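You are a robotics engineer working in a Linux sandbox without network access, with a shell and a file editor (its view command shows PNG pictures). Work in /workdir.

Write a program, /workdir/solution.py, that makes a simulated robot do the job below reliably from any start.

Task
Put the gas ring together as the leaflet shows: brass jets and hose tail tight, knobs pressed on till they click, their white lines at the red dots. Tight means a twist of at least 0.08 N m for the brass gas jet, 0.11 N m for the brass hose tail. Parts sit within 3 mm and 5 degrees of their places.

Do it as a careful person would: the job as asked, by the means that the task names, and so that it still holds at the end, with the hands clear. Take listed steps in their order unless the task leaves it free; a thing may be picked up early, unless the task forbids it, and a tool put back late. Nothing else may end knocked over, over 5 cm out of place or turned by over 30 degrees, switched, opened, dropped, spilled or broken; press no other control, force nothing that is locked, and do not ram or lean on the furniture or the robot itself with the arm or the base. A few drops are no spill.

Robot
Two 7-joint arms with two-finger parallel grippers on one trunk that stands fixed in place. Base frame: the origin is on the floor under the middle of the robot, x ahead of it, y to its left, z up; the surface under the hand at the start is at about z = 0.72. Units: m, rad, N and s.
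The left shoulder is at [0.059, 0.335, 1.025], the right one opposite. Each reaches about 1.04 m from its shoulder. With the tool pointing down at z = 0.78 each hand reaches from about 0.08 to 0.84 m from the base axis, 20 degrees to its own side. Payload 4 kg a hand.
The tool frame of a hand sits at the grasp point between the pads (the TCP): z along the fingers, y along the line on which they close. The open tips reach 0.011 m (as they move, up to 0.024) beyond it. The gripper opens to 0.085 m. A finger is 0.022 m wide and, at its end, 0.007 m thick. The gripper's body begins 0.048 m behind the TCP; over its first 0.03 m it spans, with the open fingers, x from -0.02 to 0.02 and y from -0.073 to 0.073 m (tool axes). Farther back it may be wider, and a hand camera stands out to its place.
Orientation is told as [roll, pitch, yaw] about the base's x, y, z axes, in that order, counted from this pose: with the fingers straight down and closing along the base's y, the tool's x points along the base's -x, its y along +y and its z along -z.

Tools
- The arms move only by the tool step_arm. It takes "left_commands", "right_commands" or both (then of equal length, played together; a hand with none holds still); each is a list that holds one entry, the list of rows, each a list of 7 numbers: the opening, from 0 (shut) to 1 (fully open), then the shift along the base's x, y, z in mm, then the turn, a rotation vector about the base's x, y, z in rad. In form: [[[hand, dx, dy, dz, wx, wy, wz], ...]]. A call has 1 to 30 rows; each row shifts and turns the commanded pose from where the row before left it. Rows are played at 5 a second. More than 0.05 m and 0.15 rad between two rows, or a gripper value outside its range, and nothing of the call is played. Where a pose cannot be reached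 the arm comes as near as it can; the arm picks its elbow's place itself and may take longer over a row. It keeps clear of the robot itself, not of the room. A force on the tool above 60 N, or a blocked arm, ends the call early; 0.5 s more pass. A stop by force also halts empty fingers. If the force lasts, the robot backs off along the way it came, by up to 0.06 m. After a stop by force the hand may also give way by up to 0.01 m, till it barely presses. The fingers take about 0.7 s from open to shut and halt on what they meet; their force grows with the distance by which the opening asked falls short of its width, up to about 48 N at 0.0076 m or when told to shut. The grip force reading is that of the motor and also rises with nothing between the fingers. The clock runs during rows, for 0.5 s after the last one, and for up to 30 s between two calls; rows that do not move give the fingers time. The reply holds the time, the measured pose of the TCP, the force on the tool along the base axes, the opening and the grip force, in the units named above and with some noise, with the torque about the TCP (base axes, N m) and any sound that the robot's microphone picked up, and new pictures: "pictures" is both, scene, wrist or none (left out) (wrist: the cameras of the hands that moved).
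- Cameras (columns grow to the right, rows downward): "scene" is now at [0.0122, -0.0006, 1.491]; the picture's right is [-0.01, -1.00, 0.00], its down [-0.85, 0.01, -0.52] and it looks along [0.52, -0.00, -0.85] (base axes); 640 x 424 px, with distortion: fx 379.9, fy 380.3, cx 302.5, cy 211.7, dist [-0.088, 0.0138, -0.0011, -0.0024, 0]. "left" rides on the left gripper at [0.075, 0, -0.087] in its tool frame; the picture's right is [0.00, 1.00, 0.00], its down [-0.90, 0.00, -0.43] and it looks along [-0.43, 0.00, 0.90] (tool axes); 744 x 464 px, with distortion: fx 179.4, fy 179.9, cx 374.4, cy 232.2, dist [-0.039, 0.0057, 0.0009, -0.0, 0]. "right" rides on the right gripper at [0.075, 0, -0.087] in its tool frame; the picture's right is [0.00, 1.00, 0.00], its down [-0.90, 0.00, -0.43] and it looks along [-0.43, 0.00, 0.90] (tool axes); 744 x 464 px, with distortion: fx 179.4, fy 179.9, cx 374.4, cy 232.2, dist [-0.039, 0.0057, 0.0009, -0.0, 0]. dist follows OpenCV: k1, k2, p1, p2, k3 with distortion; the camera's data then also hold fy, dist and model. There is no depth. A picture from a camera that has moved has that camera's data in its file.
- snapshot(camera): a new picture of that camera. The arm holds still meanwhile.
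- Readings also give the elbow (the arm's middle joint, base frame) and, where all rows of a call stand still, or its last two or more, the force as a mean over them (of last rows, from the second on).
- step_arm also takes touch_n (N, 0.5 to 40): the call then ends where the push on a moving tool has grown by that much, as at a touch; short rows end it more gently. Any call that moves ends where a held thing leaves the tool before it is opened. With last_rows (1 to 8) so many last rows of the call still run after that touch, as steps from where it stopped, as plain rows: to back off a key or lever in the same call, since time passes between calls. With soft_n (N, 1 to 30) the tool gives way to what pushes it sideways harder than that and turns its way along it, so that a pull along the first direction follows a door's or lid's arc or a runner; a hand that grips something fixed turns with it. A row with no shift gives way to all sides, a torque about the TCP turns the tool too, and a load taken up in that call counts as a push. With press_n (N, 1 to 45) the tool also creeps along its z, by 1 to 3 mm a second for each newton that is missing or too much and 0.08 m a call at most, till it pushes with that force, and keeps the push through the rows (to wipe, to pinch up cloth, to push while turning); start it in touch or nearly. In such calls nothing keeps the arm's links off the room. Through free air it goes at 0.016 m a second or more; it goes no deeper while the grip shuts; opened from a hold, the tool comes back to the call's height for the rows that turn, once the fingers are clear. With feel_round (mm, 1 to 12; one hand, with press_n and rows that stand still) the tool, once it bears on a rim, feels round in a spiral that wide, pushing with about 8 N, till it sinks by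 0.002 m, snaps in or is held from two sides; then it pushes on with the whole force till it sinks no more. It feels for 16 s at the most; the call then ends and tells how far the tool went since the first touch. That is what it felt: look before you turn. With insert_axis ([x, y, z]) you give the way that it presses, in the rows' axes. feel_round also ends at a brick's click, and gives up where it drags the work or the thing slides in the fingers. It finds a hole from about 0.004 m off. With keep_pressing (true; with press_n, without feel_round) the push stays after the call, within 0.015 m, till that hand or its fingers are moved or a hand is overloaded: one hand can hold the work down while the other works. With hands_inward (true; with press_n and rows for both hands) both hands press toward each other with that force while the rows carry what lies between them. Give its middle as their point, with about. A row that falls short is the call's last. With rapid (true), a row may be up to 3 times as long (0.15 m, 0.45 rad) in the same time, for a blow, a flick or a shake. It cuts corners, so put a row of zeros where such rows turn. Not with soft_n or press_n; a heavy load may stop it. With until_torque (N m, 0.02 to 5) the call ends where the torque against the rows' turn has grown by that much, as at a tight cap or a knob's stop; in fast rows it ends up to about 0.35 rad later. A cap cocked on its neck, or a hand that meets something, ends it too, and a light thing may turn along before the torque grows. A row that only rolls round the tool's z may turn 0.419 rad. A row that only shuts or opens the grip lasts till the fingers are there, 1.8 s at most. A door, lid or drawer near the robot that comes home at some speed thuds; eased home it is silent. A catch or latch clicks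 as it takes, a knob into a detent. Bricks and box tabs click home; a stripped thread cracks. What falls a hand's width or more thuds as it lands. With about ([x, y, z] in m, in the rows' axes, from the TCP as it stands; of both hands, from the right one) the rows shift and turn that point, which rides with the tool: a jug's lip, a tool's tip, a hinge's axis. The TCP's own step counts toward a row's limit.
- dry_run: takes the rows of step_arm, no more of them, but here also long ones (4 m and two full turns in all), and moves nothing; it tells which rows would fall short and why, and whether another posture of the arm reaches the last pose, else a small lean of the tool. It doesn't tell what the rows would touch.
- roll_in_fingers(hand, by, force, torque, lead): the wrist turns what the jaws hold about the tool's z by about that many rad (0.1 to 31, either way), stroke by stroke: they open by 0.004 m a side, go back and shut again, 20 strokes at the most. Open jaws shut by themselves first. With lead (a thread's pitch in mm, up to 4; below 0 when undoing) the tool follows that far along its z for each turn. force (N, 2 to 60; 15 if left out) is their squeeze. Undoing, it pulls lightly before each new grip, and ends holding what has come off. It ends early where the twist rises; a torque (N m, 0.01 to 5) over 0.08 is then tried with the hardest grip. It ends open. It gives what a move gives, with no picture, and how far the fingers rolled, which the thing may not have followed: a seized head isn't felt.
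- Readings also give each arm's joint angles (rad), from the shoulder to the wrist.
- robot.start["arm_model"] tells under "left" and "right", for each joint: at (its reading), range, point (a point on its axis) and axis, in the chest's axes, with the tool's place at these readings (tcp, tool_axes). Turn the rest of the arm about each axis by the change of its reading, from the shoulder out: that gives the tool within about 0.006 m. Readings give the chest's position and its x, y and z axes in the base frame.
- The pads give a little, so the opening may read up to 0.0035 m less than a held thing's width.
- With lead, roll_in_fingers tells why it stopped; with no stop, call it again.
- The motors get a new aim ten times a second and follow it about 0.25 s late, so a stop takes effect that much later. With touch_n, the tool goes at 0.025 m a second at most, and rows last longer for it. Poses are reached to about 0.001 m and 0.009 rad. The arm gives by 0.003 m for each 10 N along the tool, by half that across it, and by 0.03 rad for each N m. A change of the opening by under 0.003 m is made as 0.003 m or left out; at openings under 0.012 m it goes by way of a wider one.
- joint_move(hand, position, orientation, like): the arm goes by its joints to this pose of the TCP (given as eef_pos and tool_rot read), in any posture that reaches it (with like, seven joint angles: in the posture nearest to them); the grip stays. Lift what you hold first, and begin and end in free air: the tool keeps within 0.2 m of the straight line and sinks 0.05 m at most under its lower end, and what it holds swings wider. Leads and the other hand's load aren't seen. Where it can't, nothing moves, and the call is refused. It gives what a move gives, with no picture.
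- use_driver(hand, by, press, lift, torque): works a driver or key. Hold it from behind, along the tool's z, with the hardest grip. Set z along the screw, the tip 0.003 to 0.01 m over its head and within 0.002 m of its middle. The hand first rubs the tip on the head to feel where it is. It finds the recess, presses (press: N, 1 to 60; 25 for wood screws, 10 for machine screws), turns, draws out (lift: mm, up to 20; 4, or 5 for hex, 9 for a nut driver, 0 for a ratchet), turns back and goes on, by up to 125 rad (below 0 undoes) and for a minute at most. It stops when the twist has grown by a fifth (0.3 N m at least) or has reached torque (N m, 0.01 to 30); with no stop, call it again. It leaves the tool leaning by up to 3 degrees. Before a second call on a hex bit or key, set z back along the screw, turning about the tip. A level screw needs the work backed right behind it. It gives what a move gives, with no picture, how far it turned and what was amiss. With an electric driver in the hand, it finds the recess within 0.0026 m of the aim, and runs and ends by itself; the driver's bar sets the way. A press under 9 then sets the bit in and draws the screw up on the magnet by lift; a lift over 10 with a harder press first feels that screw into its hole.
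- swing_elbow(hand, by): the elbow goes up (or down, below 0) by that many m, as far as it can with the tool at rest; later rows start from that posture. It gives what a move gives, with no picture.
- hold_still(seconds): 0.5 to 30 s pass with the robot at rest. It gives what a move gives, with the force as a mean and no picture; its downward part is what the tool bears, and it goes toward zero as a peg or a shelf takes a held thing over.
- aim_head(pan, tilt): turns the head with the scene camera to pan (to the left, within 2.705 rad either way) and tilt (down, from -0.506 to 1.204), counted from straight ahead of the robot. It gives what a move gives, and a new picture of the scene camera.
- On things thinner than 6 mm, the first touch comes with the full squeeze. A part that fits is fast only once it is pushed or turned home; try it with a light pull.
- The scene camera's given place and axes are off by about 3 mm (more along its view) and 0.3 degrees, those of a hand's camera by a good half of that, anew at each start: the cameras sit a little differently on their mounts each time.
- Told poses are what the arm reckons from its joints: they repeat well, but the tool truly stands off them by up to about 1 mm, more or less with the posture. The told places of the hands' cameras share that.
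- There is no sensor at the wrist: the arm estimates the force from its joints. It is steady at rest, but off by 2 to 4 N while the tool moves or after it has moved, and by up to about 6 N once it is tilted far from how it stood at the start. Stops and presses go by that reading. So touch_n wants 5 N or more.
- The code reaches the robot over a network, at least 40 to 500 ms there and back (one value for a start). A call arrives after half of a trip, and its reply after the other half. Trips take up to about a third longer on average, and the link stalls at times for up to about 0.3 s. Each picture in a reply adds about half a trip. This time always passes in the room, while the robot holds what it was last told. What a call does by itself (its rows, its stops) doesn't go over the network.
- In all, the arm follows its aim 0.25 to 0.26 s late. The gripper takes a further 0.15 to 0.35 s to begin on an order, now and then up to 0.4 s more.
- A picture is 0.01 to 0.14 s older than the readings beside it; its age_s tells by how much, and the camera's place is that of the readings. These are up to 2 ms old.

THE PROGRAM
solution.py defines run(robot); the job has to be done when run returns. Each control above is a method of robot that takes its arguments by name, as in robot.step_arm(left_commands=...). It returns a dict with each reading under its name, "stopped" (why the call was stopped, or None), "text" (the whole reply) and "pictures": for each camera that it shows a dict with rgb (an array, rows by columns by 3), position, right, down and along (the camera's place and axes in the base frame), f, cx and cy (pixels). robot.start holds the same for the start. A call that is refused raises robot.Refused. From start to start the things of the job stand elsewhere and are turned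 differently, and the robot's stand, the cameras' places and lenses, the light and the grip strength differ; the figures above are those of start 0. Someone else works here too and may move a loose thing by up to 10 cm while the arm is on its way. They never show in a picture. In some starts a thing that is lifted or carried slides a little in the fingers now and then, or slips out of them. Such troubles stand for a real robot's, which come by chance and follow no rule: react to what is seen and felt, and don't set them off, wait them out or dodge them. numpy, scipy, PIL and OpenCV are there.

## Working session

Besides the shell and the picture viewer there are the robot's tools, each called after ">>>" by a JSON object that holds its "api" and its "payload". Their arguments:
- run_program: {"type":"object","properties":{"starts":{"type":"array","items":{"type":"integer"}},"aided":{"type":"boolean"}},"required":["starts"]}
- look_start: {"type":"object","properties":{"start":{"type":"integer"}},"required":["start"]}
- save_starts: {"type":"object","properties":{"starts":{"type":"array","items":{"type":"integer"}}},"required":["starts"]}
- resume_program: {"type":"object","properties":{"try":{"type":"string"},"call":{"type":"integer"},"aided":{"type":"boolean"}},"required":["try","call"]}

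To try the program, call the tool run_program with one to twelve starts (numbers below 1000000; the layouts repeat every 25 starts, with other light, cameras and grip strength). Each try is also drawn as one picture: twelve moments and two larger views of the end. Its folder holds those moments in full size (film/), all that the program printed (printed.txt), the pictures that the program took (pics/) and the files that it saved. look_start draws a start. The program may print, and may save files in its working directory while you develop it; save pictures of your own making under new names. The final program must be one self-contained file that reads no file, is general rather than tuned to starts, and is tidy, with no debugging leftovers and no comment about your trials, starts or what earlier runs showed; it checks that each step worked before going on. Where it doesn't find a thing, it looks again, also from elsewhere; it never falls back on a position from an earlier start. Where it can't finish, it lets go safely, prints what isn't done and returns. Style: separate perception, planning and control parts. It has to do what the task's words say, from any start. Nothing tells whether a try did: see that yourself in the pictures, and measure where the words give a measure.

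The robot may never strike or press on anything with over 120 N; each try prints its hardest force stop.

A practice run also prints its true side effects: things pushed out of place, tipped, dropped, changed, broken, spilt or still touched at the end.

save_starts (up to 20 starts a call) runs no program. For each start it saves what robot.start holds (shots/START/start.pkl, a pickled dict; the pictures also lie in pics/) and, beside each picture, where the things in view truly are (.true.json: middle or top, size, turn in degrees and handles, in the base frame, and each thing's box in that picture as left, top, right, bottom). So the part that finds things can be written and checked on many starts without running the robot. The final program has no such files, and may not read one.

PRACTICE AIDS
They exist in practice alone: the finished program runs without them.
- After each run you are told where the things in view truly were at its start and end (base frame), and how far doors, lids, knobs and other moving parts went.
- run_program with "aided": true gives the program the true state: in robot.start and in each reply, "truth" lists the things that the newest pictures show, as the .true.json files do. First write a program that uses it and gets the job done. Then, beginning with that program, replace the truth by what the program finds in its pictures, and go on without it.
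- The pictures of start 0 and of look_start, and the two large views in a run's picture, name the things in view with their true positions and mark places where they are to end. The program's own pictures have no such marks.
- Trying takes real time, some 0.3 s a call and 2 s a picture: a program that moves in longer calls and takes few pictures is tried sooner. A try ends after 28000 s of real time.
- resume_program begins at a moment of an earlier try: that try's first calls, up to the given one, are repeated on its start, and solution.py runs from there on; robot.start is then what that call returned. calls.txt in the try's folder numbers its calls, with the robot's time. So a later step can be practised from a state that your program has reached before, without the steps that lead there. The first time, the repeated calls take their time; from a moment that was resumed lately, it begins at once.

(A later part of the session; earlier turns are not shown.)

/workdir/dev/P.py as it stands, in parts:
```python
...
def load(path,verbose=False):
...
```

```bash
cd /workdir && cat dev/src/b_perception.py
```

```text
# ======================================================================================
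# Perception
# ======================================================================================

CAMERA_AT = np.array([0.075, 0.0, -0.087])
# From relative changes of red, green and blue to changes of brightness, yellowness and redness.
COLOUR_AXES = np.float32([[0.3, 0.5, 0.2], [0.9, 0.9, -1.8], [1.5, -1.5, 0.0]]).T
REDDER_THAN_BRASS = np.float32([1, -2, 1])
# How a material differs from what lies around it, in brightness and yellowness.
MATERIAL_CONTRAST = {"brass": (0.0, 1.0), "dark": (-0.6, -0.6), "steel": (0.0, -1.0)}
ANY_MOVE = np.eye(6)
FLAT_MOVE = ANY_MOVE[:, [0, 1, 5]]
GOOD_SCORE, FAIR_SCORE, POOR_SCORE, FAINT_SCORE = 0.47, 0.4, 0.33, 0.265
PLUMB_BONUS, SEATED_BONUS = 0.08, 0.12


class View:
    """A picture with the place of its camera. A hand's camera hangs on the tool's reading."""

    def __init__(self, picture, tool=None, opening=0.0, mount=np.zeros(6)):
        self.colour = cv2.GaussianBlur(np.asarray(picture["rgb"], np.float32)[..., :3], (0, 0), 0.7) + 10
        self.focal = np.array([picture["f"], picture.get("fy", picture["f"])])
        self.centre = np.array([picture["cx"], picture["cy"]])
        self.lens = np.array(picture.get("dist", np.zeros(5)), float)
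        u, _, vt = np.linalg.svd(np.array([picture["right"], picture["down"], picture["along"]]).T)
        self.pose = Pose(np.array(picture["position"], float), u @ vt)
        self.told_axes, self.tool = self.pose.R, tool
        self.blind = np.zeros(self.colour.shape[:2], np.uint8)
        if tool is not None:
            self.set_mount(mount)
            for half, corners in hand_pieces(np.clip(opening, 0, 0.085)):
                outline = self.project(tool.world(prism_points(half, corners, 0.01)))
                cv2.fillConvexPoly(self.blind, cv2.convexHull(np.round(outline).astype(np.int32)), 1)
        self.blind[[0, -1]] = self.blind[:, [0, -1]] = 1
        self.blind = cv2.dilate(self.blind, np.ones((7, 7), np.uint8))

    def set_mount(self, mount):
        """Applies a correction of the camera's seat: a shift in tool axes, then a turn."""
        self.pose = Pose(self.tool.world(CAMERA_AT + mount[:3]), self.told_axes @ turn(mount[3:]))

    def project(self, points):
        x, y, z = np.moveaxis(self.pose.local(points), -1, 0)
        z = np.maximum(z, np.sqrt(x * x + y * y) / 3 + 1e-9)
        x, y = x / z, y / z
        k1, k2, p1, p2, k3 = self.lens
        r2 = x * x + y * y
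        scale = 1 + r2 * (k1 + r2 * (k2 + r2 * k3)) + 2 * (p1 * y + p2 * x)
        return np.stack([x * scale + p2 * r2, y * scale + p1 * r2], -1) * self.focal + self.centre

    def sees(self, points, terrain=None):
        """Which points lie in the picture and are hidden neither by the hand nor by the terrain."""
        column, row = np.moveaxis(np.round(self.project(points)).astype(int), -1, 0)
        rows, columns = self.blind.shape
        seen = self.blind[np.clip(row, 0, rows - 1), np.clip(column, 0, columns - 1)] == 0
        return seen if terrain is None else seen & terrain.shows(points, self.pose.p)

    def sample(self, grid):
        """The colours at a two-dimensional array of points."""
        return cv2.remap(self.colour, self.project(grid).astype(np.float32), None, cv2.INTER_LINEAR,
                         borderMode=cv2.BORDER_REPLICATE)

    def pixel_size(self, points):
        return np.linalg.norm(points - self.pose.p, axis=-1) / self.focal[0]


def level_grid(low, high, z, step):
    x, y = np.meshgrid(np.arange(low[0], high[0], step), np.arange(low[1], high[1], step), indexing="ij")
    return np.dstack([x, y, np.full(x.shape, z)])


def peaks(response, spacing, count):
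    """Indices of the strongest local maxima above zero."""
    found = np.argwhere((response == ndimage.maximum_filter(response, spacing)) & (response > 0))
    return [tuple(k) for k in sorted(found, key=lambda k: -response[tuple(k)])[:count]]


# ---------------------------------------------------------------- the stove and its red dots

def red_dots(view, low, high, z, count=6):
    """Small red spots on white that lie on the level z within a rectangle."""
    step = 0.5 * MM if max(np.subtract(high, low)[:2]) < 0.1 else 1.5 * MM
    grid = level_grid(low, high, z, step)
    colour = view.sample(grid)
    red = colour @ REDDER_THAN_BRASS / ndimage.gaussian_filter(colour[..., 1], 5 * MM / step)
    spot, around = ndimage.gaussian_filter(red, 1.5 * MM / step), ndimage.gaussian_filter(red, 6 * MM / step)
    dots = []
    for k in peaks((spot - around - 0.04) * view.sees(grid), int(10 * MM / step), count):
        centre = grid[k]
        for _ in range(2):
            patch = level_grid(centre - 8.5 * MM, centre + 8.6 * MM, z, 0.5 * MM)
            distance, rgb = np.linalg.norm(patch - centre, axis=2), view.sample(patch)
            rim = rgb[np.abs(distance - 7.5 * MM) < MM]
            white = np.median(rim, 0)
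            weight = rgb[..., 0] / white[0] - rgb[..., 1] / white[1]
            weight = np.clip(weight - 0.3 * weight.max(), 0, None) * (distance < 7 * MM) + 1e-9
            centre = np.tensordot(weight, patch, 2) / weight.sum()
        plain = white[2] > 0.72 * white[0] and np.percentile(rim[:, 1], 25) > 0.5 * white[1]
        vivid = rgb[distance < 2 * MM].mean(0) / white @ REDDER_THAN_BRASS > (0.2 if view.pixel_size(centre) < 1.3 * MM else 0.04)
        if plain and vivid and view.sees(patch[distance < 5 * MM]).all():
            dots.append(centre)
    return dots


def stove_from_dots(left, right):
    yaw = np.arctan2(right[0] - left[0], left[1] - right[1])
    return upright((left + right) / 2 - turn(Z * yaw) @ RED_DOTS.mean(0), yaw)


def find_stove(views, z):
    """The stove's pose from its pair of red dots anywhere on the bench, or None."""
    spacing, poses = np.linalg.norm(RED_DOTS[0] - RED_DOTS[1]), []
    for view in views:
        dots = red_dots(view, view.pose.p - 0.35, view.pose.p + 0.35, z, 12)
        poses += [stove_from_dots(a, b) for a, b in itertools.permutations(dots, 2)
                  if a[1] - b[1] > spacing / 2 and abs(np.linalg.norm(a - b) - spacing) < 0.006]
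    if not poses:
        return None
    return max(poses, key=lambda pose: sum(np.linalg.norm(pose.p - other.p) < 0.015 for other in poses))


def dot_near(view, place, reach=0.012):
    dots = red_dots(view, place - reach, place + reach, place[2], 1)
    return dots[0] if dots else None


def dots_in(views, stove, terrain):
    """Where the two red dots are in the views that ought to show them well; None for one that isn't there."""
    return [[dot_near(view, place) for view in views
             if view.sees(place + 0.008 * COMPASS, terrain).all() and view.pixel_size(place) < 1.3 * MM]
            for place in stove.world(RED_DOTS)]


def dots_in_place(views, stove, terrain):
    """Whether the red dots are where they belong, as far as the views show them."""
    return all(not dots or any(dot is not None and np.linalg.norm(dot - place) < 2 * MM for dot in dots)
               for dots, place in zip(dots_in(views, stove, terrain), stove.world(RED_DOTS)))


def measure_stove(views, stove):
    """The stove's pose from a close view of each of its dots, or None."""
    dots = [dot_near(view, place, 0.02) for view, place in zip(views, stove.world(RED_DOTS))]
    if len(dots) < 2 or any(dot is None for dot in dots):
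        return None
    stove = stove_from_dots(*dots)
    return stove if np.abs(stove.world(RED_DOTS) - dots).max() < 1.5 * MM else None


def calibrate(views, stove):
    """A hand camera's seat, and the stove's pose as that arm sees it, from views of the dots."""
    places = stove.world(RED_DOTS)
    sightings = [(view, k, dot_near(view, places[k])) for view in views for k in (0, 1)]
    sightings = [(view, k, view.project(dot)) for view, k, dot in sightings if dot is not None]
    if len(sightings) < 6:
        return None

    def dots_of(x):
        return upright(stove.p + x[6:9] * MM, stove.yaw + x[9] * 0.01)

    def misses(x):
        for view in views:
            view.set_mount(x[:6] * MM)
        dots = dots_of(x).world(RED_DOTS)
        pixels = [(view.project(dots[k]) - pixel) / 0.2 for view, k, pixel in sightings]
        return np.concatenate(pixels + [x[:3] / 1.2, x[3:6] / 2])

    solution = least_squares(misses, np.zeros(10), loss="soft_l1").x
    misses(solution)
    return solution[:6] * MM, dots_of(solution)


# ---------------------------------------------------------------- outlines

def outline(shape, pose, view, terrain):
    """The edge samples that a view shows: points, outward normals, and which bound the silhouette."""
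    rays = pose.local(view.pose.p) - shape.edge
    front_a, front_b = (shape.normal_a * rays).sum(1) > 0, (shape.normal_b * rays).sum(1) > 0
    k = np.flatnonzero((front_a != front_b) | (front_a & shape.sharp))
    rays, outward = unit(rays[k]), unit(shape.normal_a[k] + shape.normal_b[k])
    normals = unit(np.cross(shape.along[k], rays))
    normals *= np.sign((normals * outward).sum(1))[:, None]
    start = (shape.edge[k] + 0.5 * MM * outward)[:, None]
    along_ray = np.linspace(MM, 2 * shape.size, 24)[:, None] * rays[:, None]
    points = pose.world(shape.edge[k])
    shown = ~shape.contains(start + along_ray).any(1) & view.sees(points, terrain)
    outer = (front_a != front_b)[k] & ~shape.contains(start - along_ray).any(1)
    return points[shown], normals[shown] @ pose.R.T, outer[shown]


def edge_profiles(shape, pose, view, terrain, span):
    """How likely the picture has the shape's edge at each offset across each outline sample."""
    points, normals, outer = outline(shape, pose, view, terrain)
    if len(points) < 4:
        return None
    pixel = view.pixel_size(points)
    offsets = np.maximum(1.6 * span, 3 * pixel)[:, None] * np.linspace(-1, 1, 25)
    colour = view.sample(points[:, None] + offsets[..., None] * normals[:, None])
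    colour = (colour / colour.mean(1, keepdims=True)) @ COLOUR_AXES
    slope = (colour[:, 2:] - colour[:, :-2]) * (pixel / (offsets[:, 2] - offsets[:, 0]))[:, None, None]
    if shape.material in MATERIAL_CONTRAST:
        wrong_way = (slope[..., :2] * MATERIAL_CONTRAST[shape.material] > 0) & outer[:, None, None]
        slope[..., :2] *= np.where(wrong_way, 0.35, 1)
    strength = np.linalg.norm(slope, axis=2) + 1e-6
    likely = (strength / strength.max(1, keepdims=True)) ** 4 * strength / (strength + 0.05)
    return points, normals, outer, pixel, offsets[:, 1:-1], likely


def fit(shape, pose, views, terrain=None, moves=ANY_MOVE, spans=(6, 3, 1.5, 1)):
    """Moves the shape till its outlines lie on the edges in all views. Spans are search widths in mm."""
    score = 0.0
    for span in np.array(spans) * MM:
        found = [p for p in (edge_profiles(shape, pose, view, terrain, span) for view in views) if p]
        if not found:
            return Body(shape, pose, 0.0)
        points, normals, outer, pixel, offsets, likely = map(np.concatenate, zip(*found))
        middle = pose.world(shape.middle)
        effect = np.hstack([normals, np.cross(points - middle, normals) / shape.size]) @ moves
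        trust = np.where(outer, 1, 0.5) * (MM / pixel) ** 2
        step = np.zeros(moves.shape[1])
        for narrowing in (1, 0.8, 0.6, 0.5):
            width = np.maximum(span * narrowing, 0.7 * pixel)[:, None]
            pull = likely * np.exp(-0.5 * ((offsets - (effect @ step)[:, None]) / width) ** 2) + 1e-12
            wanted, weight = (pull * offsets).sum(1) / pull.sum(1), trust * pull.max(1)
            normal = effect.T @ (effect * weight[:, None]) + 0.002 * weight.sum() * np.eye(len(step))
            step = np.linalg.solve(normal, effect.T @ (weight * wanted))
        step = moves @ step
        pose = pose.turned(step[3:] / shape.size, middle).shifted(step[:3])
        counted = np.where(outer, 1, 0.3)
        score = (counted * pull.max(1)).sum() / (counted.sum() + 10)
    return Body(shape, pose, score)


def best_views(shape, pose, views, terrain, count):
    """The views that show most of a shape from nearest."""
    points = pose.world(shape.sparse[::len(shape.sparse) // 40])
    worth = [view.sees(points, terrain).mean() ** 2 / view.pixel_size(pose.p) for view in views]
    return [views[k] for k in np.argsort(worth)[::-1][:count] if worth[k] > 0.1 * max(worth)]


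def line_turn(pose, views):
    """How far the knob's white line is turned from the pose's x axis, from its course over the knob's top."""
    along, across = np.meshgrid(np.linspace(4, 12, 12) * MM, np.linspace(-3.5, 3.5, 29) * MM, indexing="ij")
    grid = pose.world(np.dstack([along, across, np.full(along.shape, 20.3 * MM)]))
    slopes, trust = [0.0], [1e-6]
    for view in views:
        if view.sees(grid).all() and unit(view.pose.p - grid[0, 0]) @ pose.z > 0.6:
            brightness = view.sample(grid).mean(2)
            dark, white = np.percentile(brightness, (20, 100), axis=1)[..., None]
            weight = np.clip(brightness - (0.65 * dark + 0.35 * white), 1e-6, None)
            slopes.append(np.polyfit(along[:, 0], np.average(across, 1, weight), 1)[0])
            trust.append((MM / view.pixel_size(pose.p)) ** 4)
    return np.average(slopes, weights=trust)


def with_spin(shape, pose, views):
    """The pose turned about its axis so that the knob's white line or the support's arms match."""
    if shape is KNOB:
        marks, sign = np.linspace((0.004, 0, 0.0202), (0.013, 0, 0.0196), 10), 1
    elif shape is SUPPORT:
        marks, sign = np.concatenate([np.linspace(*box, 8) for box in shape.boxes]), -1
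    else:
        return pose
    angles = np.arange(0, shape.repeat, np.radians(1))
    grid = pose.world(np.array([marks @ turn(Z * angle).T for angle in angles]))
    total, weight = np.zeros(len(angles)), np.full(len(angles), 1e-9)
    for view in views:
        brightness = np.log(view.sample(grid).mean(2))
        shown = view.sees(grid) / view.pixel_size(pose.p) ** 2
        total += (shown * (brightness - np.median(brightness, 0))).sum(1)
        weight += shown.sum(1)
    match = sign * total / weight
    match -= ndimage.gaussian_filter1d(match, 25, mode="wrap")
    match = ndimage.gaussian_filter1d(match, 4 if shape is KNOB else 2, mode="wrap")
    pose = pose @ upright(np.zeros(3), angles[match.argmax()])
    return pose @ upright(np.zeros(3), line_turn(pose, views)) if shape is KNOB else pose


def shows_bore(shape, pose, view, terrain):
    """A jet has a dark bore in the middle of its foot."""
    face = level_grid((-0.0075,) * 2, (0.0076,) * 2, 0, 0.5 * MM)
    radius = np.linalg.norm(face, axis=2)
    if not view.sees(pose.world(face[radius < 5 * MM]), terrain).all():
        return None
    brightness = view.sample(pose.world(face)).mean(2)
    ring = brightness[(radius > 5 * MM) & (radius < 7.5 * MM)]
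    return np.percentile(brightness[radius < 3.6 * MM], 30) < 0.76 * np.percentile(ring, 20)


def shows_spigot(shape, pose, view, terrain):
    """A cap has a spigot under it, whose edge makes a sharp ring; its top is a smooth dome."""
    radii = np.arange(8, 18.1, 0.5) * MM
    spokes, eye = headings(60)[:, None] * radii[:, None], pose.local(view.pose.p)
    behind = spokes[:, -1] + (eye - spokes[:, -1]) * shape.section[2, 1] / eye[2]
    usable = view.sees(pose.world(spokes), terrain).all(1) & (np.hypot(*behind.T[:2]) < shape.radius - 1.5 * MM)
    if usable.sum() < 15:
        return None
    brightness = ndimage.gaussian_filter1d(np.log(view.sample(pose.world(spokes)).mean(2)), 1.5, 0, mode="wrap")
    bend = np.abs(brightness[:, 4:] - 2 * brightness[:, 2:-2] + brightness[:, :-4])[usable]
    return np.median(bend[:, -7:].max(1)) - np.median(bend[:, :7].max(1)) > 0.022


def shows_no_slots(shape, pose, view, terrain):
    """A crown has flame slots round its top, and none at its foot."""
    ways = headings(180)
    grid = pose.world(ways[:, None] * (shape.radius - np.array([[1], [1.75], [2.5]]) * MM))
    usable = view.sees(grid, terrain).all(1)
    if usable.mean() < 0.5 or view.pixel_size(pose.p) > 1.25 * MM:
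        return None
    brightness = np.log(view.sample(grid)[usable, :, 0]).mean(1)
    wave = (ways[usable, 0] + 1j * ways[usable, 1]) ** FLAME_SLOTS
    return abs(np.mean((brightness - brightness.mean()) * wave)) < 0.008


def shows_no_line(shape, pose, view, terrain):
    """A knob has a white line on its top, and none at its foot."""
    grid = pose.world(headings(72)[:, None] * np.linspace(5, 12, 8)[:, None] * MM)
    if not view.sees(grid, terrain).all() or view.pixel_size(pose.p) > 1.3 * MM:
        return None
    brightness = np.log(view.sample(grid).mean(2))
    ridge = brightness - np.maximum(np.roll(brightness, 8, 0), np.roll(brightness, -8, 0))
    return np.median(ridge, 1).max() < 0.12


# For the parts whose outline is much the same either way up: a test whether a view shows the foot where a pose has
# it, facing the camera. Each gives None where the view doesn't tell.
FOOT_TESTS = {JET: shows_bore, KNOB: shows_no_line, LARGE_CAP: shows_spigot, SMALL_CAP: shows_spigot,
              LARGE_CROWN: shows_no_slots, SMALL_CROWN: shows_no_slots}


def right_way_up(body, terrain):
    """Whether the views that face one of a part's ends agree with its pose on which end that is."""
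    shape, votes = body.shape, 0.0
    for view in body.views if shape in FOOT_TESTS else []:
        facing = unit(view.pose.p - body.pose.p) @ body.pose.z
        if abs(facing) > 0.6:
            foot = FOOT_TESTS[shape](shape, body.pose if facing < 0 else shape.turned_over(body.pose), view, terrain)
            votes += 0 if foot is None else (1 if foot == (facing < 0) else -1) / view.pixel_size(body.pose.p) ** 2
    return votes >= 0


def footing(body, terrain):
    """1 for a part at rest on the terrain; less where it is sunk in, or would fall or rock lower."""
    bulk = body.pose.world(body.shape.bulk)
    rocked = [body.pose.turned(way * tilt, bulk) for way in COMPASS for tilt in (0, 0.12, 0.25)]
    points = np.array([pose.world(body.shape.sparse) for pose in rocked])
    afloat = max(terrain.gap(points).max() - 1.5 * MM, 0)
    return np.exp(-afloat / 0.008) * (points[0, :, 2] - terrain.height(points[0], -terrain.CELL) > -3 * MM).mean()


def settle(shape, pose, views, terrain, seated):
    """Fits a shape finely. It is taken to stand plumb, on the terrain or in its seat, if that fits nearly as well."""
    body = fit(shape, with_spin(shape, pose, views), views, terrain, spans=(4, 2, 1, 1))
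    plumb = body.pose.turned(swing(body.pose.z, Z * np.sign(body.pose.z[2])), body.middle)
    if seated:
        plumb = upright(pose.p, plumb.yaw)
    else:
        body.score *= footing(body, terrain)
        plumb = terrain.rest(shape, plumb)
    if seated or abs(body.pose.z[2]) > np.cos(np.radians(30)):
        flat = fit(shape, plumb, views, terrain, FLAT_MOVE, spans=(3, 1.5, 1))
        if flat.score > body.score - (SEATED_BONUS if seated else PLUMB_BONUS):
            body = flat
    return Body(shape, with_spin(shape, body.pose, views), body.score, views)


def measure(shape, pose, all_views, terrain, seated=False):
    """A part near a pose, or turned over there, as the best of the views show it."""
    views = best_views(shape, pose, all_views, terrain, 6)
    body = settle(shape, pose, views, terrain, seated)
    if right_way_up(body, terrain):
        return body
    body = settle(shape, shape.turned_over(body.pose), views, terrain, False)
    return body if right_way_up(body, terrain) else replace(body, score=body.score / 2)


def confirm(body, view, terrain):
    """The body measured anew with one more close view, or None if that view doesn't show it there."""
    shape = body.shape
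    seen = fit(shape, body.pose, [view], terrain, FLAT_MOVE, spans=(4, 2, 1, 1))
    sideways = np.linalg.norm(np.cross(seen.middle - body.middle, unit(body.middle - view.pose.p)))
    if seen.score < FAINT_SCORE or sideways > 0.004:
        return None
    if seen.score < FAIR_SCORE:
        return body
    views = body.views + [view]
    if abs(body.pose.z[2]) > 0.9999:
        return Body(shape, with_spin(shape, seen.pose, views), seen.score, views)
    return measure(shape, body.pose, views, terrain)


# ---------------------------------------------------------------- finding parts

def contrast_map(views, grid, terrain):
    """Brightness and yellowness on a level, against the surroundings, averaged over the views."""
    total, weight = np.zeros(grid.shape[:2] + (2,)), np.full(grid.shape[:2], 1e-9)
    for view in views:
        pixel = view.pixel_size(grid)
        shown = view.sees(grid) & (pixel < 2.6 * MM) & (terrain.height(grid) < grid[..., 2])
        shown[shown] = terrain.shows(grid[shown], view.pose.p)
        if shown.sum() < 100:
            continue
        colour = np.log(view.sample(grid)) @ COLOUR_AXES[:, :2]
        plain = shown.astype(np.float32)
        for _ in range(2):
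            around = cv2.blur(colour * plain[..., None], (55, 55)) / (cv2.blur(plain, (55, 55))[..., None] + 1e-6)
            plain = (shown / (1 + ((colour - around) ** 2).sum(2) / 0.1)).astype(np.float32)
        share = shown / (pixel / MM) ** 3
        total += share[..., None] * np.clip(colour - around, -1, 1)
        weight += share
    return total / (weight[..., None] + 0.02)


def likely_places(shape, contrast, grid):
    """How well and where the shape's ground plan matches the contrast of its material."""
    step = grid[1, 0, 0] - grid[0, 0, 0]
    reach = int((shape.radius + 0.012) / step)
    radius = np.hypot(*np.mgrid[-reach:reach + 1, -reach:reach + 1]) * step
    hole = shape.section[:, 0].min() if shape.radius > 1.5 * shape.height or shape is SUPPORT else 0
    inside = (radius >= hole) & (radius <= shape.radius)
    outside = ~inside & (radius < shape.radius + 0.012) & (radius > hole - 0.012)
    kernel = inside / inside.sum() - outside / outside.sum()
    response = cv2.filter2D(contrast @ MATERIAL_CONTRAST[shape.material], -1, kernel)
    return [(response[k], grid[k]) for k in peaks(response - 0.03, int(0.018 / step), 25)]


def likely_stances(shape, uneven):
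    """Ways in which a part may stand: upright, propped up, upside down (if that changes its outline), lying or,
    on uneven ground, leaning."""
    tall = shape.height > shape.radius
    tilts = [(0, 1), (8 if shape is SUPPORT else 20, 6)]
    tilts += [] if shape in (LARGE_CROWN, SMALL_CROWN) else [(180, 1)]
    tilts += [(100 if shape is TAIL else 85, 12)] if tall else []
    if uneven:
        tilts += [(tilt, 10) for tilt in ((50, 140) if tall else (22, 37) if shape is SUPPORT else (35, 55))]
    return [turn(axis * np.radians(tilt)) for tilt, count in tilts for axis in headings(count)]


def recognise(shape, place, views, terrain):
    """The best pose of a shape with its bulk near `place`, from all stances."""
    near = best_views(shape, terrain.rest(shape, upright(place)), views, terrain, 3)
    uneven = np.ptp(terrain.height(place + COMPASS[:, None] * shape.size * np.linspace(0.2, 1.2, 9)[:, None])) > 0.004
    trials, distinct = [], []
    for spans in [(8, 4), (4, 2)] if uneven or shape.height > shape.radius else [(7, 3)]:
        for R in likely_stances(shape, uneven):
            poses = [terrain.rest(shape, Pose(place + shift - R @ shape.bulk, R)) for shift in (0 * X, *COMPASS * 0.004)]
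            pose = min(poses, key=lambda pose: pose.p[2] + 0.5 * np.linalg.norm((pose.p - poses[0].p)[:2]))
            trials.append(fit(shape, with_spin(shape, pose, near), near, terrain, spans=spans))
        trials.sort(key=lambda body: -body.score)
        place = trials[0].pose.world(shape.bulk)
    for body in trials:
        if all(np.linalg.norm(body.pose.z - other.z) > 0.3 or np.linalg.norm(body.pose.p - other.p) > 0.006
               for other in distinct):
            distinct.append(body.pose)
    return max((measure(shape, pose, views, terrain) for pose in distinct[:6]), key=lambda body: body.score)


def find_parts(shapes, views, bench, grids, tries):
    """Those of the listed shapes that the views show on the grids, beside the known parts; the large ones first."""
    terrain, known, found = bench.terrain(), bench.parts, []
    maps = [(contrast_map(views, grid, terrain), grid) for grid in grids]

    def taken(shape, place):
        others = bench.loose + found + [body for body in known if body.shape is shape]
        reaches = [(1.3 if body.shape is shape else 0.7) * min(body.shape.radius, 0.035) for body in others]
        return any(np.linalg.norm((body.middle - place)[:2]) < reach for body, reach in zip(others, reaches))

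    for shape in sorted(set(shapes), key=lambda shape: -shape.size):
        missing = shapes.count(shape)
        places = sorted((spot for layer in maps for spot in likely_places(shape, *layer)), key=lambda spot: -spot[0])
        places = [place for _, place in places if not taken(shape, place)][:missing + tries]
        for body in sorted((recognise(shape, place, views, terrain) for place in places), key=lambda body: -body.score):
            if missing and body.score > POOR_SCORE and bench.bears(body.middle) and not taken(shape, body.middle):
                found.append(body)
                missing -= 1
        terrain = Terrain(terrain, [body for body in found if body.shape is shape])
    return found


def search_grids(bench, centre, reach):
    """Levels just over the board and over the stove's top, as far as they lie within reach of a place."""
    grids = []
    for low, high in (bench.extent, bench.stove.p + STOVE_CASE.boxes[0] * (1, 1, 0)):
        low, high, z = np.maximum(low - 0.02, centre - reach), np.minimum(high + 0.02, centre + reach), low[2] + 0.01
        if min((high - low)[:2]) > 0.03:
            grids.append(level_grid(low, high, z, 2 * MM))
    return grids


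def find_board(views, bench):
    terrain = Terrain(bench.table_z, stove_bodies(bench.stove))
    body = fit(BOARD, bench.board, views, terrain, FLAT_MOVE, spans=(12, 6, 3, 2))
    return body.pose if body.score > 0.3 else bench.board


def find_leaflet(views, bench):
    """The leaflet's pose, from where its paper begins on the wood behind the board; or None."""
    step, half_width = 3 * MM, LEAFLET.boxes[0, 1, 1]
    grid = level_grid(bench.board.p + (0.12, -0.5, 0), bench.board.p + (0.45, 0.5, 0), bench.table_z + MM, step)
    paper = -contrast_map(views, grid, bench.terrain())[..., 1]
    offsets = np.dstack(np.mgrid[-55:56, -80:81]) * step
    matches = []
    for yaw in np.radians(np.arange(-30, 31, 1.5)):
        depth, across = np.moveaxis(offsets @ turn(Z * yaw)[:2, :2], -1, 0)
        outside = np.maximum(-depth, np.abs(across) - half_width)
        kernel = -np.sign(outside) * (np.abs(outside) < 0.015) * (depth < 0.05)
        response = cv2.filter2D(paper, -1, kernel / np.abs(kernel).sum(), borderType=cv2.BORDER_CONSTANT)
        matches.append((response.max(), grid.reshape(-1, 3)[response.argmax()], yaw))
    strength, place, yaw = max(matches, key=lambda match: match[0])
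    return upright(place, yaw) @ Pose(np.zeros(3), turn(Y * LEAFLET_LEAN)) if strength > 0.05 else None
```

View /workdir/runs/022_start172/film.png

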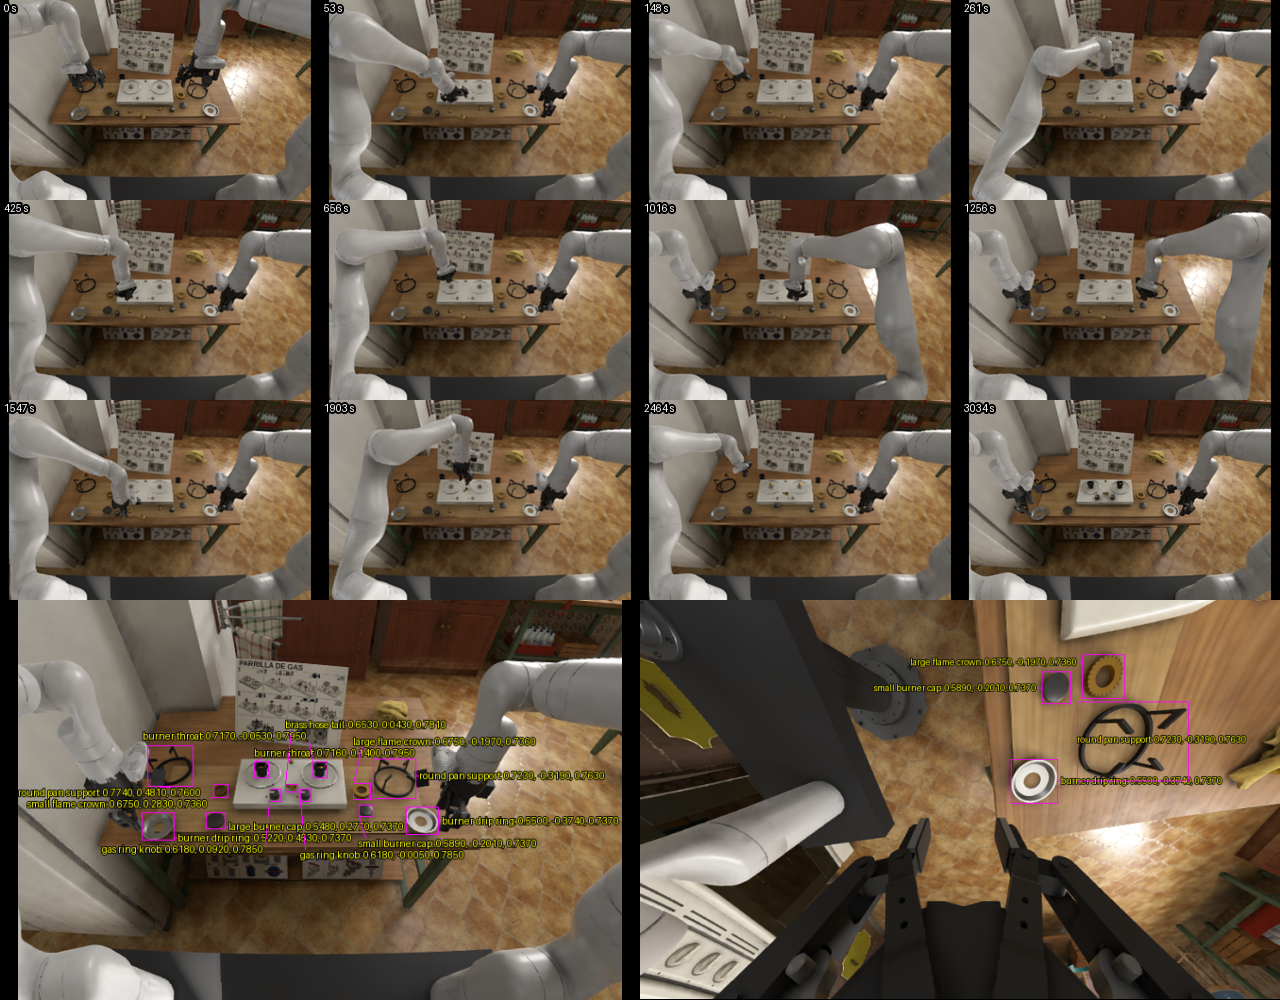

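```bash
cd /workdir && cat dev/R.py && python - <<'E'
import pickle,numpy as np,glob
np.set_printoptions(precision=1,suppress=True)
for r in sorted(glob.glob('runs/0[12]*')):
    try: L=pickle.load(open(r+'/log.pkl','rb'))
    except Exception as e: continue
    if not L.get('states'): continue
    s=L['states'][0]
    st,b=s['stove'],s['board']
    print(r, st[0]*1000, (b[0]-st[0])*1000, round(np.degrees(np.arctan2(b[1][1,0],b[1][0,0])),2))
E
```

```text
# load views of a run made with hooks
exec(open('/workdir/dev/P.py').read())
import json
from PIL import Image
def run_log(run):
    L=pickle.load(open(f'/workdir/runs/{run}/log.pkl','rb'))
    fs=sorted(glob.glob(f'/workdir/runs/{run}/pics/*t.json'),key=lambda f:int(os.path.basename(f).split('_')[0])); fs=[f for f in fs if 'true' not in f]
    pos=[json.load(open(f)) for f in fs]; k=0
    for e in L['views']:
        while not np.allclose(pos[k]['position'],e['pic']['position'],atol=6e-5): k=(k+1)%len(fs)
        e['file']=fs[k][:-4]+'png'
    return L
def get_view(L,n):
    e=L['views'][n]
    pic=dict(e['pic'],rgb=np.array(Image.open(e['file']).convert('RGB')))
    v=View(pic,Pose(*e['tool']),e['opening'],e['mount']); v.rgb=pic['rgb']; v.truth=e['truth']; v.n=n; return v
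SH={s.name:s for s in INVENTORY}
def bench_of(st):
    B=Bench(Pose(*st['stove'])); B.board=Pose(*st['board']); B.leaflet=st['leaflet'] and Pose(*st['leaflet'])
    B.loose=[Body(SH[n],Pose(*p)) for n,p in st['loose']]; B.fitted=[min((s for s in SEATS if s.shape is SH[n]),key=lambda s:np.linalg.norm(s.pose(B.stove).p-p[0])) for n,p in st['fitted']]
    return BTraceback (most recent call last):
  File "<stdin>", line 6, in <module>
AttributeError: 'list' object has no attribute 'get'
```

```bash
cd /workdir && python - <<'E'
import pickle,numpy as np,glob
np.set_printoptions(precision=1,suppress=True)
for r in sorted(glob.glob('runs/0[12]*')):
    try: L=pickle.load(open(r+'/log.pkl','rb'))
    except Exception as e: continue
    if not isinstance(L,dict) or not L.get('states'): continue
    s=L['states'][0]
    st,b=s['stove'],s['board']
    print(r, st[0]*1000, (b[0]-st[0])*1000, round(np.degrees(np.arctan2(b[1][1,0],b[1][0,0])),2))
E
```

```text
runs/012_start2 [693.1  42.6 772.2] [-37.7  -0.  -42. ] -0.03
runs/013_start1 [693.1  43.3 772.3] [-37.6   0.6 -42. ] 0.03
runs/013_start17 [693.   43.1 772.4] [-37.6   0.5 -42. ] 0.0
runs/013_start19 [693.1  43.2 772.4] [-37.8  -0.7 -42. ] 0.06
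runs/013_start2 [693.1  42.5 772.3] [-37.9  -0.1 -42. ] -0.02
runs/013_start21 [693.2  42.8 773.2] [-37.6  -0.1 -42. ] 0.06
runs/013_start4 [693.2 -56.6 771.5] [-37.7  -0.2 -42. ] 0.0
runs/014_start26 [692.3  42.8 773. ] [-37.7  -0.2 -42. ] 0.02
runs/014_start27 [693.   42.6 772.4] [-37.6  -0.4 -42. ] -0.01
runs/014_start41 [693.5  43.1 772.8] [-37.2  -0.  -42. ] 0.0
runs/014_start42 [693.6  43.7 771.9] [-37.6  -0.5 -42. ] 0.13
runs/014_start44 [693.4  43.7 772. ] [-37.5  -0.1 -42. ] 0.09
runs/014_start46 [692.7  42.5 771.9] [-37.5  -0.2 -42. ] 0.04
runs/015_start103 [692.9  43.1 772.2] [-37.6  -0.6 -42. ] 0.1
runs/015_start106 [693.1  43.3 772.5] [-37.8   0.3 -42. ] 0.05
runs/015_start113 [693.1  93.5 772.3] [-37.8  -0.7 -42. ] 0.11
runs/015_start122 [692.6  42.1 772.4] [-37.4   0.3 -42. ] -0.07
runs/015_start46 [692.8  42.6 771.5] [-37.6  -0.1 -42. ] 0.04
runs/016_start104 [692.1 -57.9 772.7] [-37.7   0.6 -42. ] -0.08
runs/016_start107 [692.9  93.2 771.7] [-38.1   0.2 -42. ] -0.08
runs/016_start108 [693.3  42.6 772.2] [-37.6  -0.2 -42. ] 0.05
runs/016_start109 [693.2  43.3 772.4] [-37.5  -0.7 -42. ] 0.15
runs/016_start111 [692.9  42.8 772.2] [-37.4  -0.  -42. ] -0.08
runs/016_start112 [693.6 143.4 772.4] [-37.8  -0.5 -42. ] 0.06
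runs/017_start100 [693.2  42.7 772.9] [-37.7   0.3 -42. ] 0.03
runs/017_start105 [693.6  42.6 773.2] [-37.5  -0.2 -42. ] 0.03
runs/017_start132 [692.8  93.2 772.3] [-37.6  -0.4 -42. ] 0.01
runs/017_start133 [693.   43.7 772.3] [-37.7  -0.3 -42. ] 0.1
runs/017_start134 [692.8  42.9 772.4] [-37.7  -0.5 -42. ] 0.06
runs/017_start137 [693.1 143.3 772.6] [-37.5  -0.7 -42. ] -0.1
runs/018_start110 [693.   92.3 772.5] [-37.4  -0.8 -42. ] 0.01
runs/018_start114 [693.2  -6.4 771.9] [-37.9   0.6 -42. ] 0.06
runs/018_start115 [692.6  43.5 772. ] [-37.8  -0.8 -42. ] 0.15
runs/018_start118 [693.1 143.3 772.2] [-37.7  -0.1 -42. ] 0.0
runs/018_start120 [692.6  43.  772.6] [-37.3  -0.2 -42. ] -0.01
runs/018_start123 [693.2 -57.9 773. ] [-37.5  -0.3 -42. ] -0.0
runs/019_start124 [693.1 -57.2 772. ] [-37.4  -0.2 -42. ] 0.02
runs/019_start135 [693.6  94.4 772.9] [-37.6  -1.2 -42. ] 0.24
runs/019_start136 [693.2  43.6 772.3] [-37.6   0.7 -42. ] 0.03
runs/019_start139 [693.3  -6.7 772.2] [-37.9   0.  -42. ] -0.08
runs/019_start140 [693.  43. 772.] [-37.5   0.  -42. ] 0.03
runs/019_start143 [693.3 143.5 772.2] [-37.9  -0.4 -42. ] 0.03
runs/020_start144 [693.2  42.5 772.3] [-37.8  -0.2 -42. ] -0.06
runs/020_start145 [693.   42.8 772.2] [-37.9  -0.3 -42. ] -0.05
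runs/020_start149 [692.8 -57.1 771.9] [-37.5   0.1 -42. ] 0.09
runs/020_start151 [694.4  43.9 772.4] [-37.8  -0.5 -42. ] 0.13
runs/020_start153 [693.3  43.4 772.3] [-37.5  -0.9 -42. ] 0.07
runs/020_start160 [693.   93.  773.1] [-37.8  -0.5 -42. ] 0.03
runs/021_start162 [693.3 142.5 772. ] [-37.4  -0.6 -42. ] 0.01
runs/021_start163 [693.3  92.7 771.9] [-37.3  -0.1 -42. ] 0.0
runs/021_start166 [692.7  43.1 771.9] [-37.8  -0.5 -42. ] 0.02
runs/021_start167 [693.   43.  772.3] [-37.7   0.2 -42. ] -0.03
runs/021_start169 [692.4  42.3 771.5] [-37.8  -0.1 -42. ] -0.04
runs/021_start171 [693.   43.1 772.2] [-37.8  -0.4 -42. ] 0.02
runs/022_start172 [693.5  43.2 772.4] [-50.3  12.7 -42. ] 23.65
runs/022_start174 [692.9 -57.1 772.4] [-37.5   0.9 -42. ] 0.02
runs/022_start177 [691.9  42.7 771.6] [-38.   -0.7 -42. ] -0.04
runs/022_start180 [693.   43.1 772.6] [-37.8  -0.6 -42. ] 0.02
```

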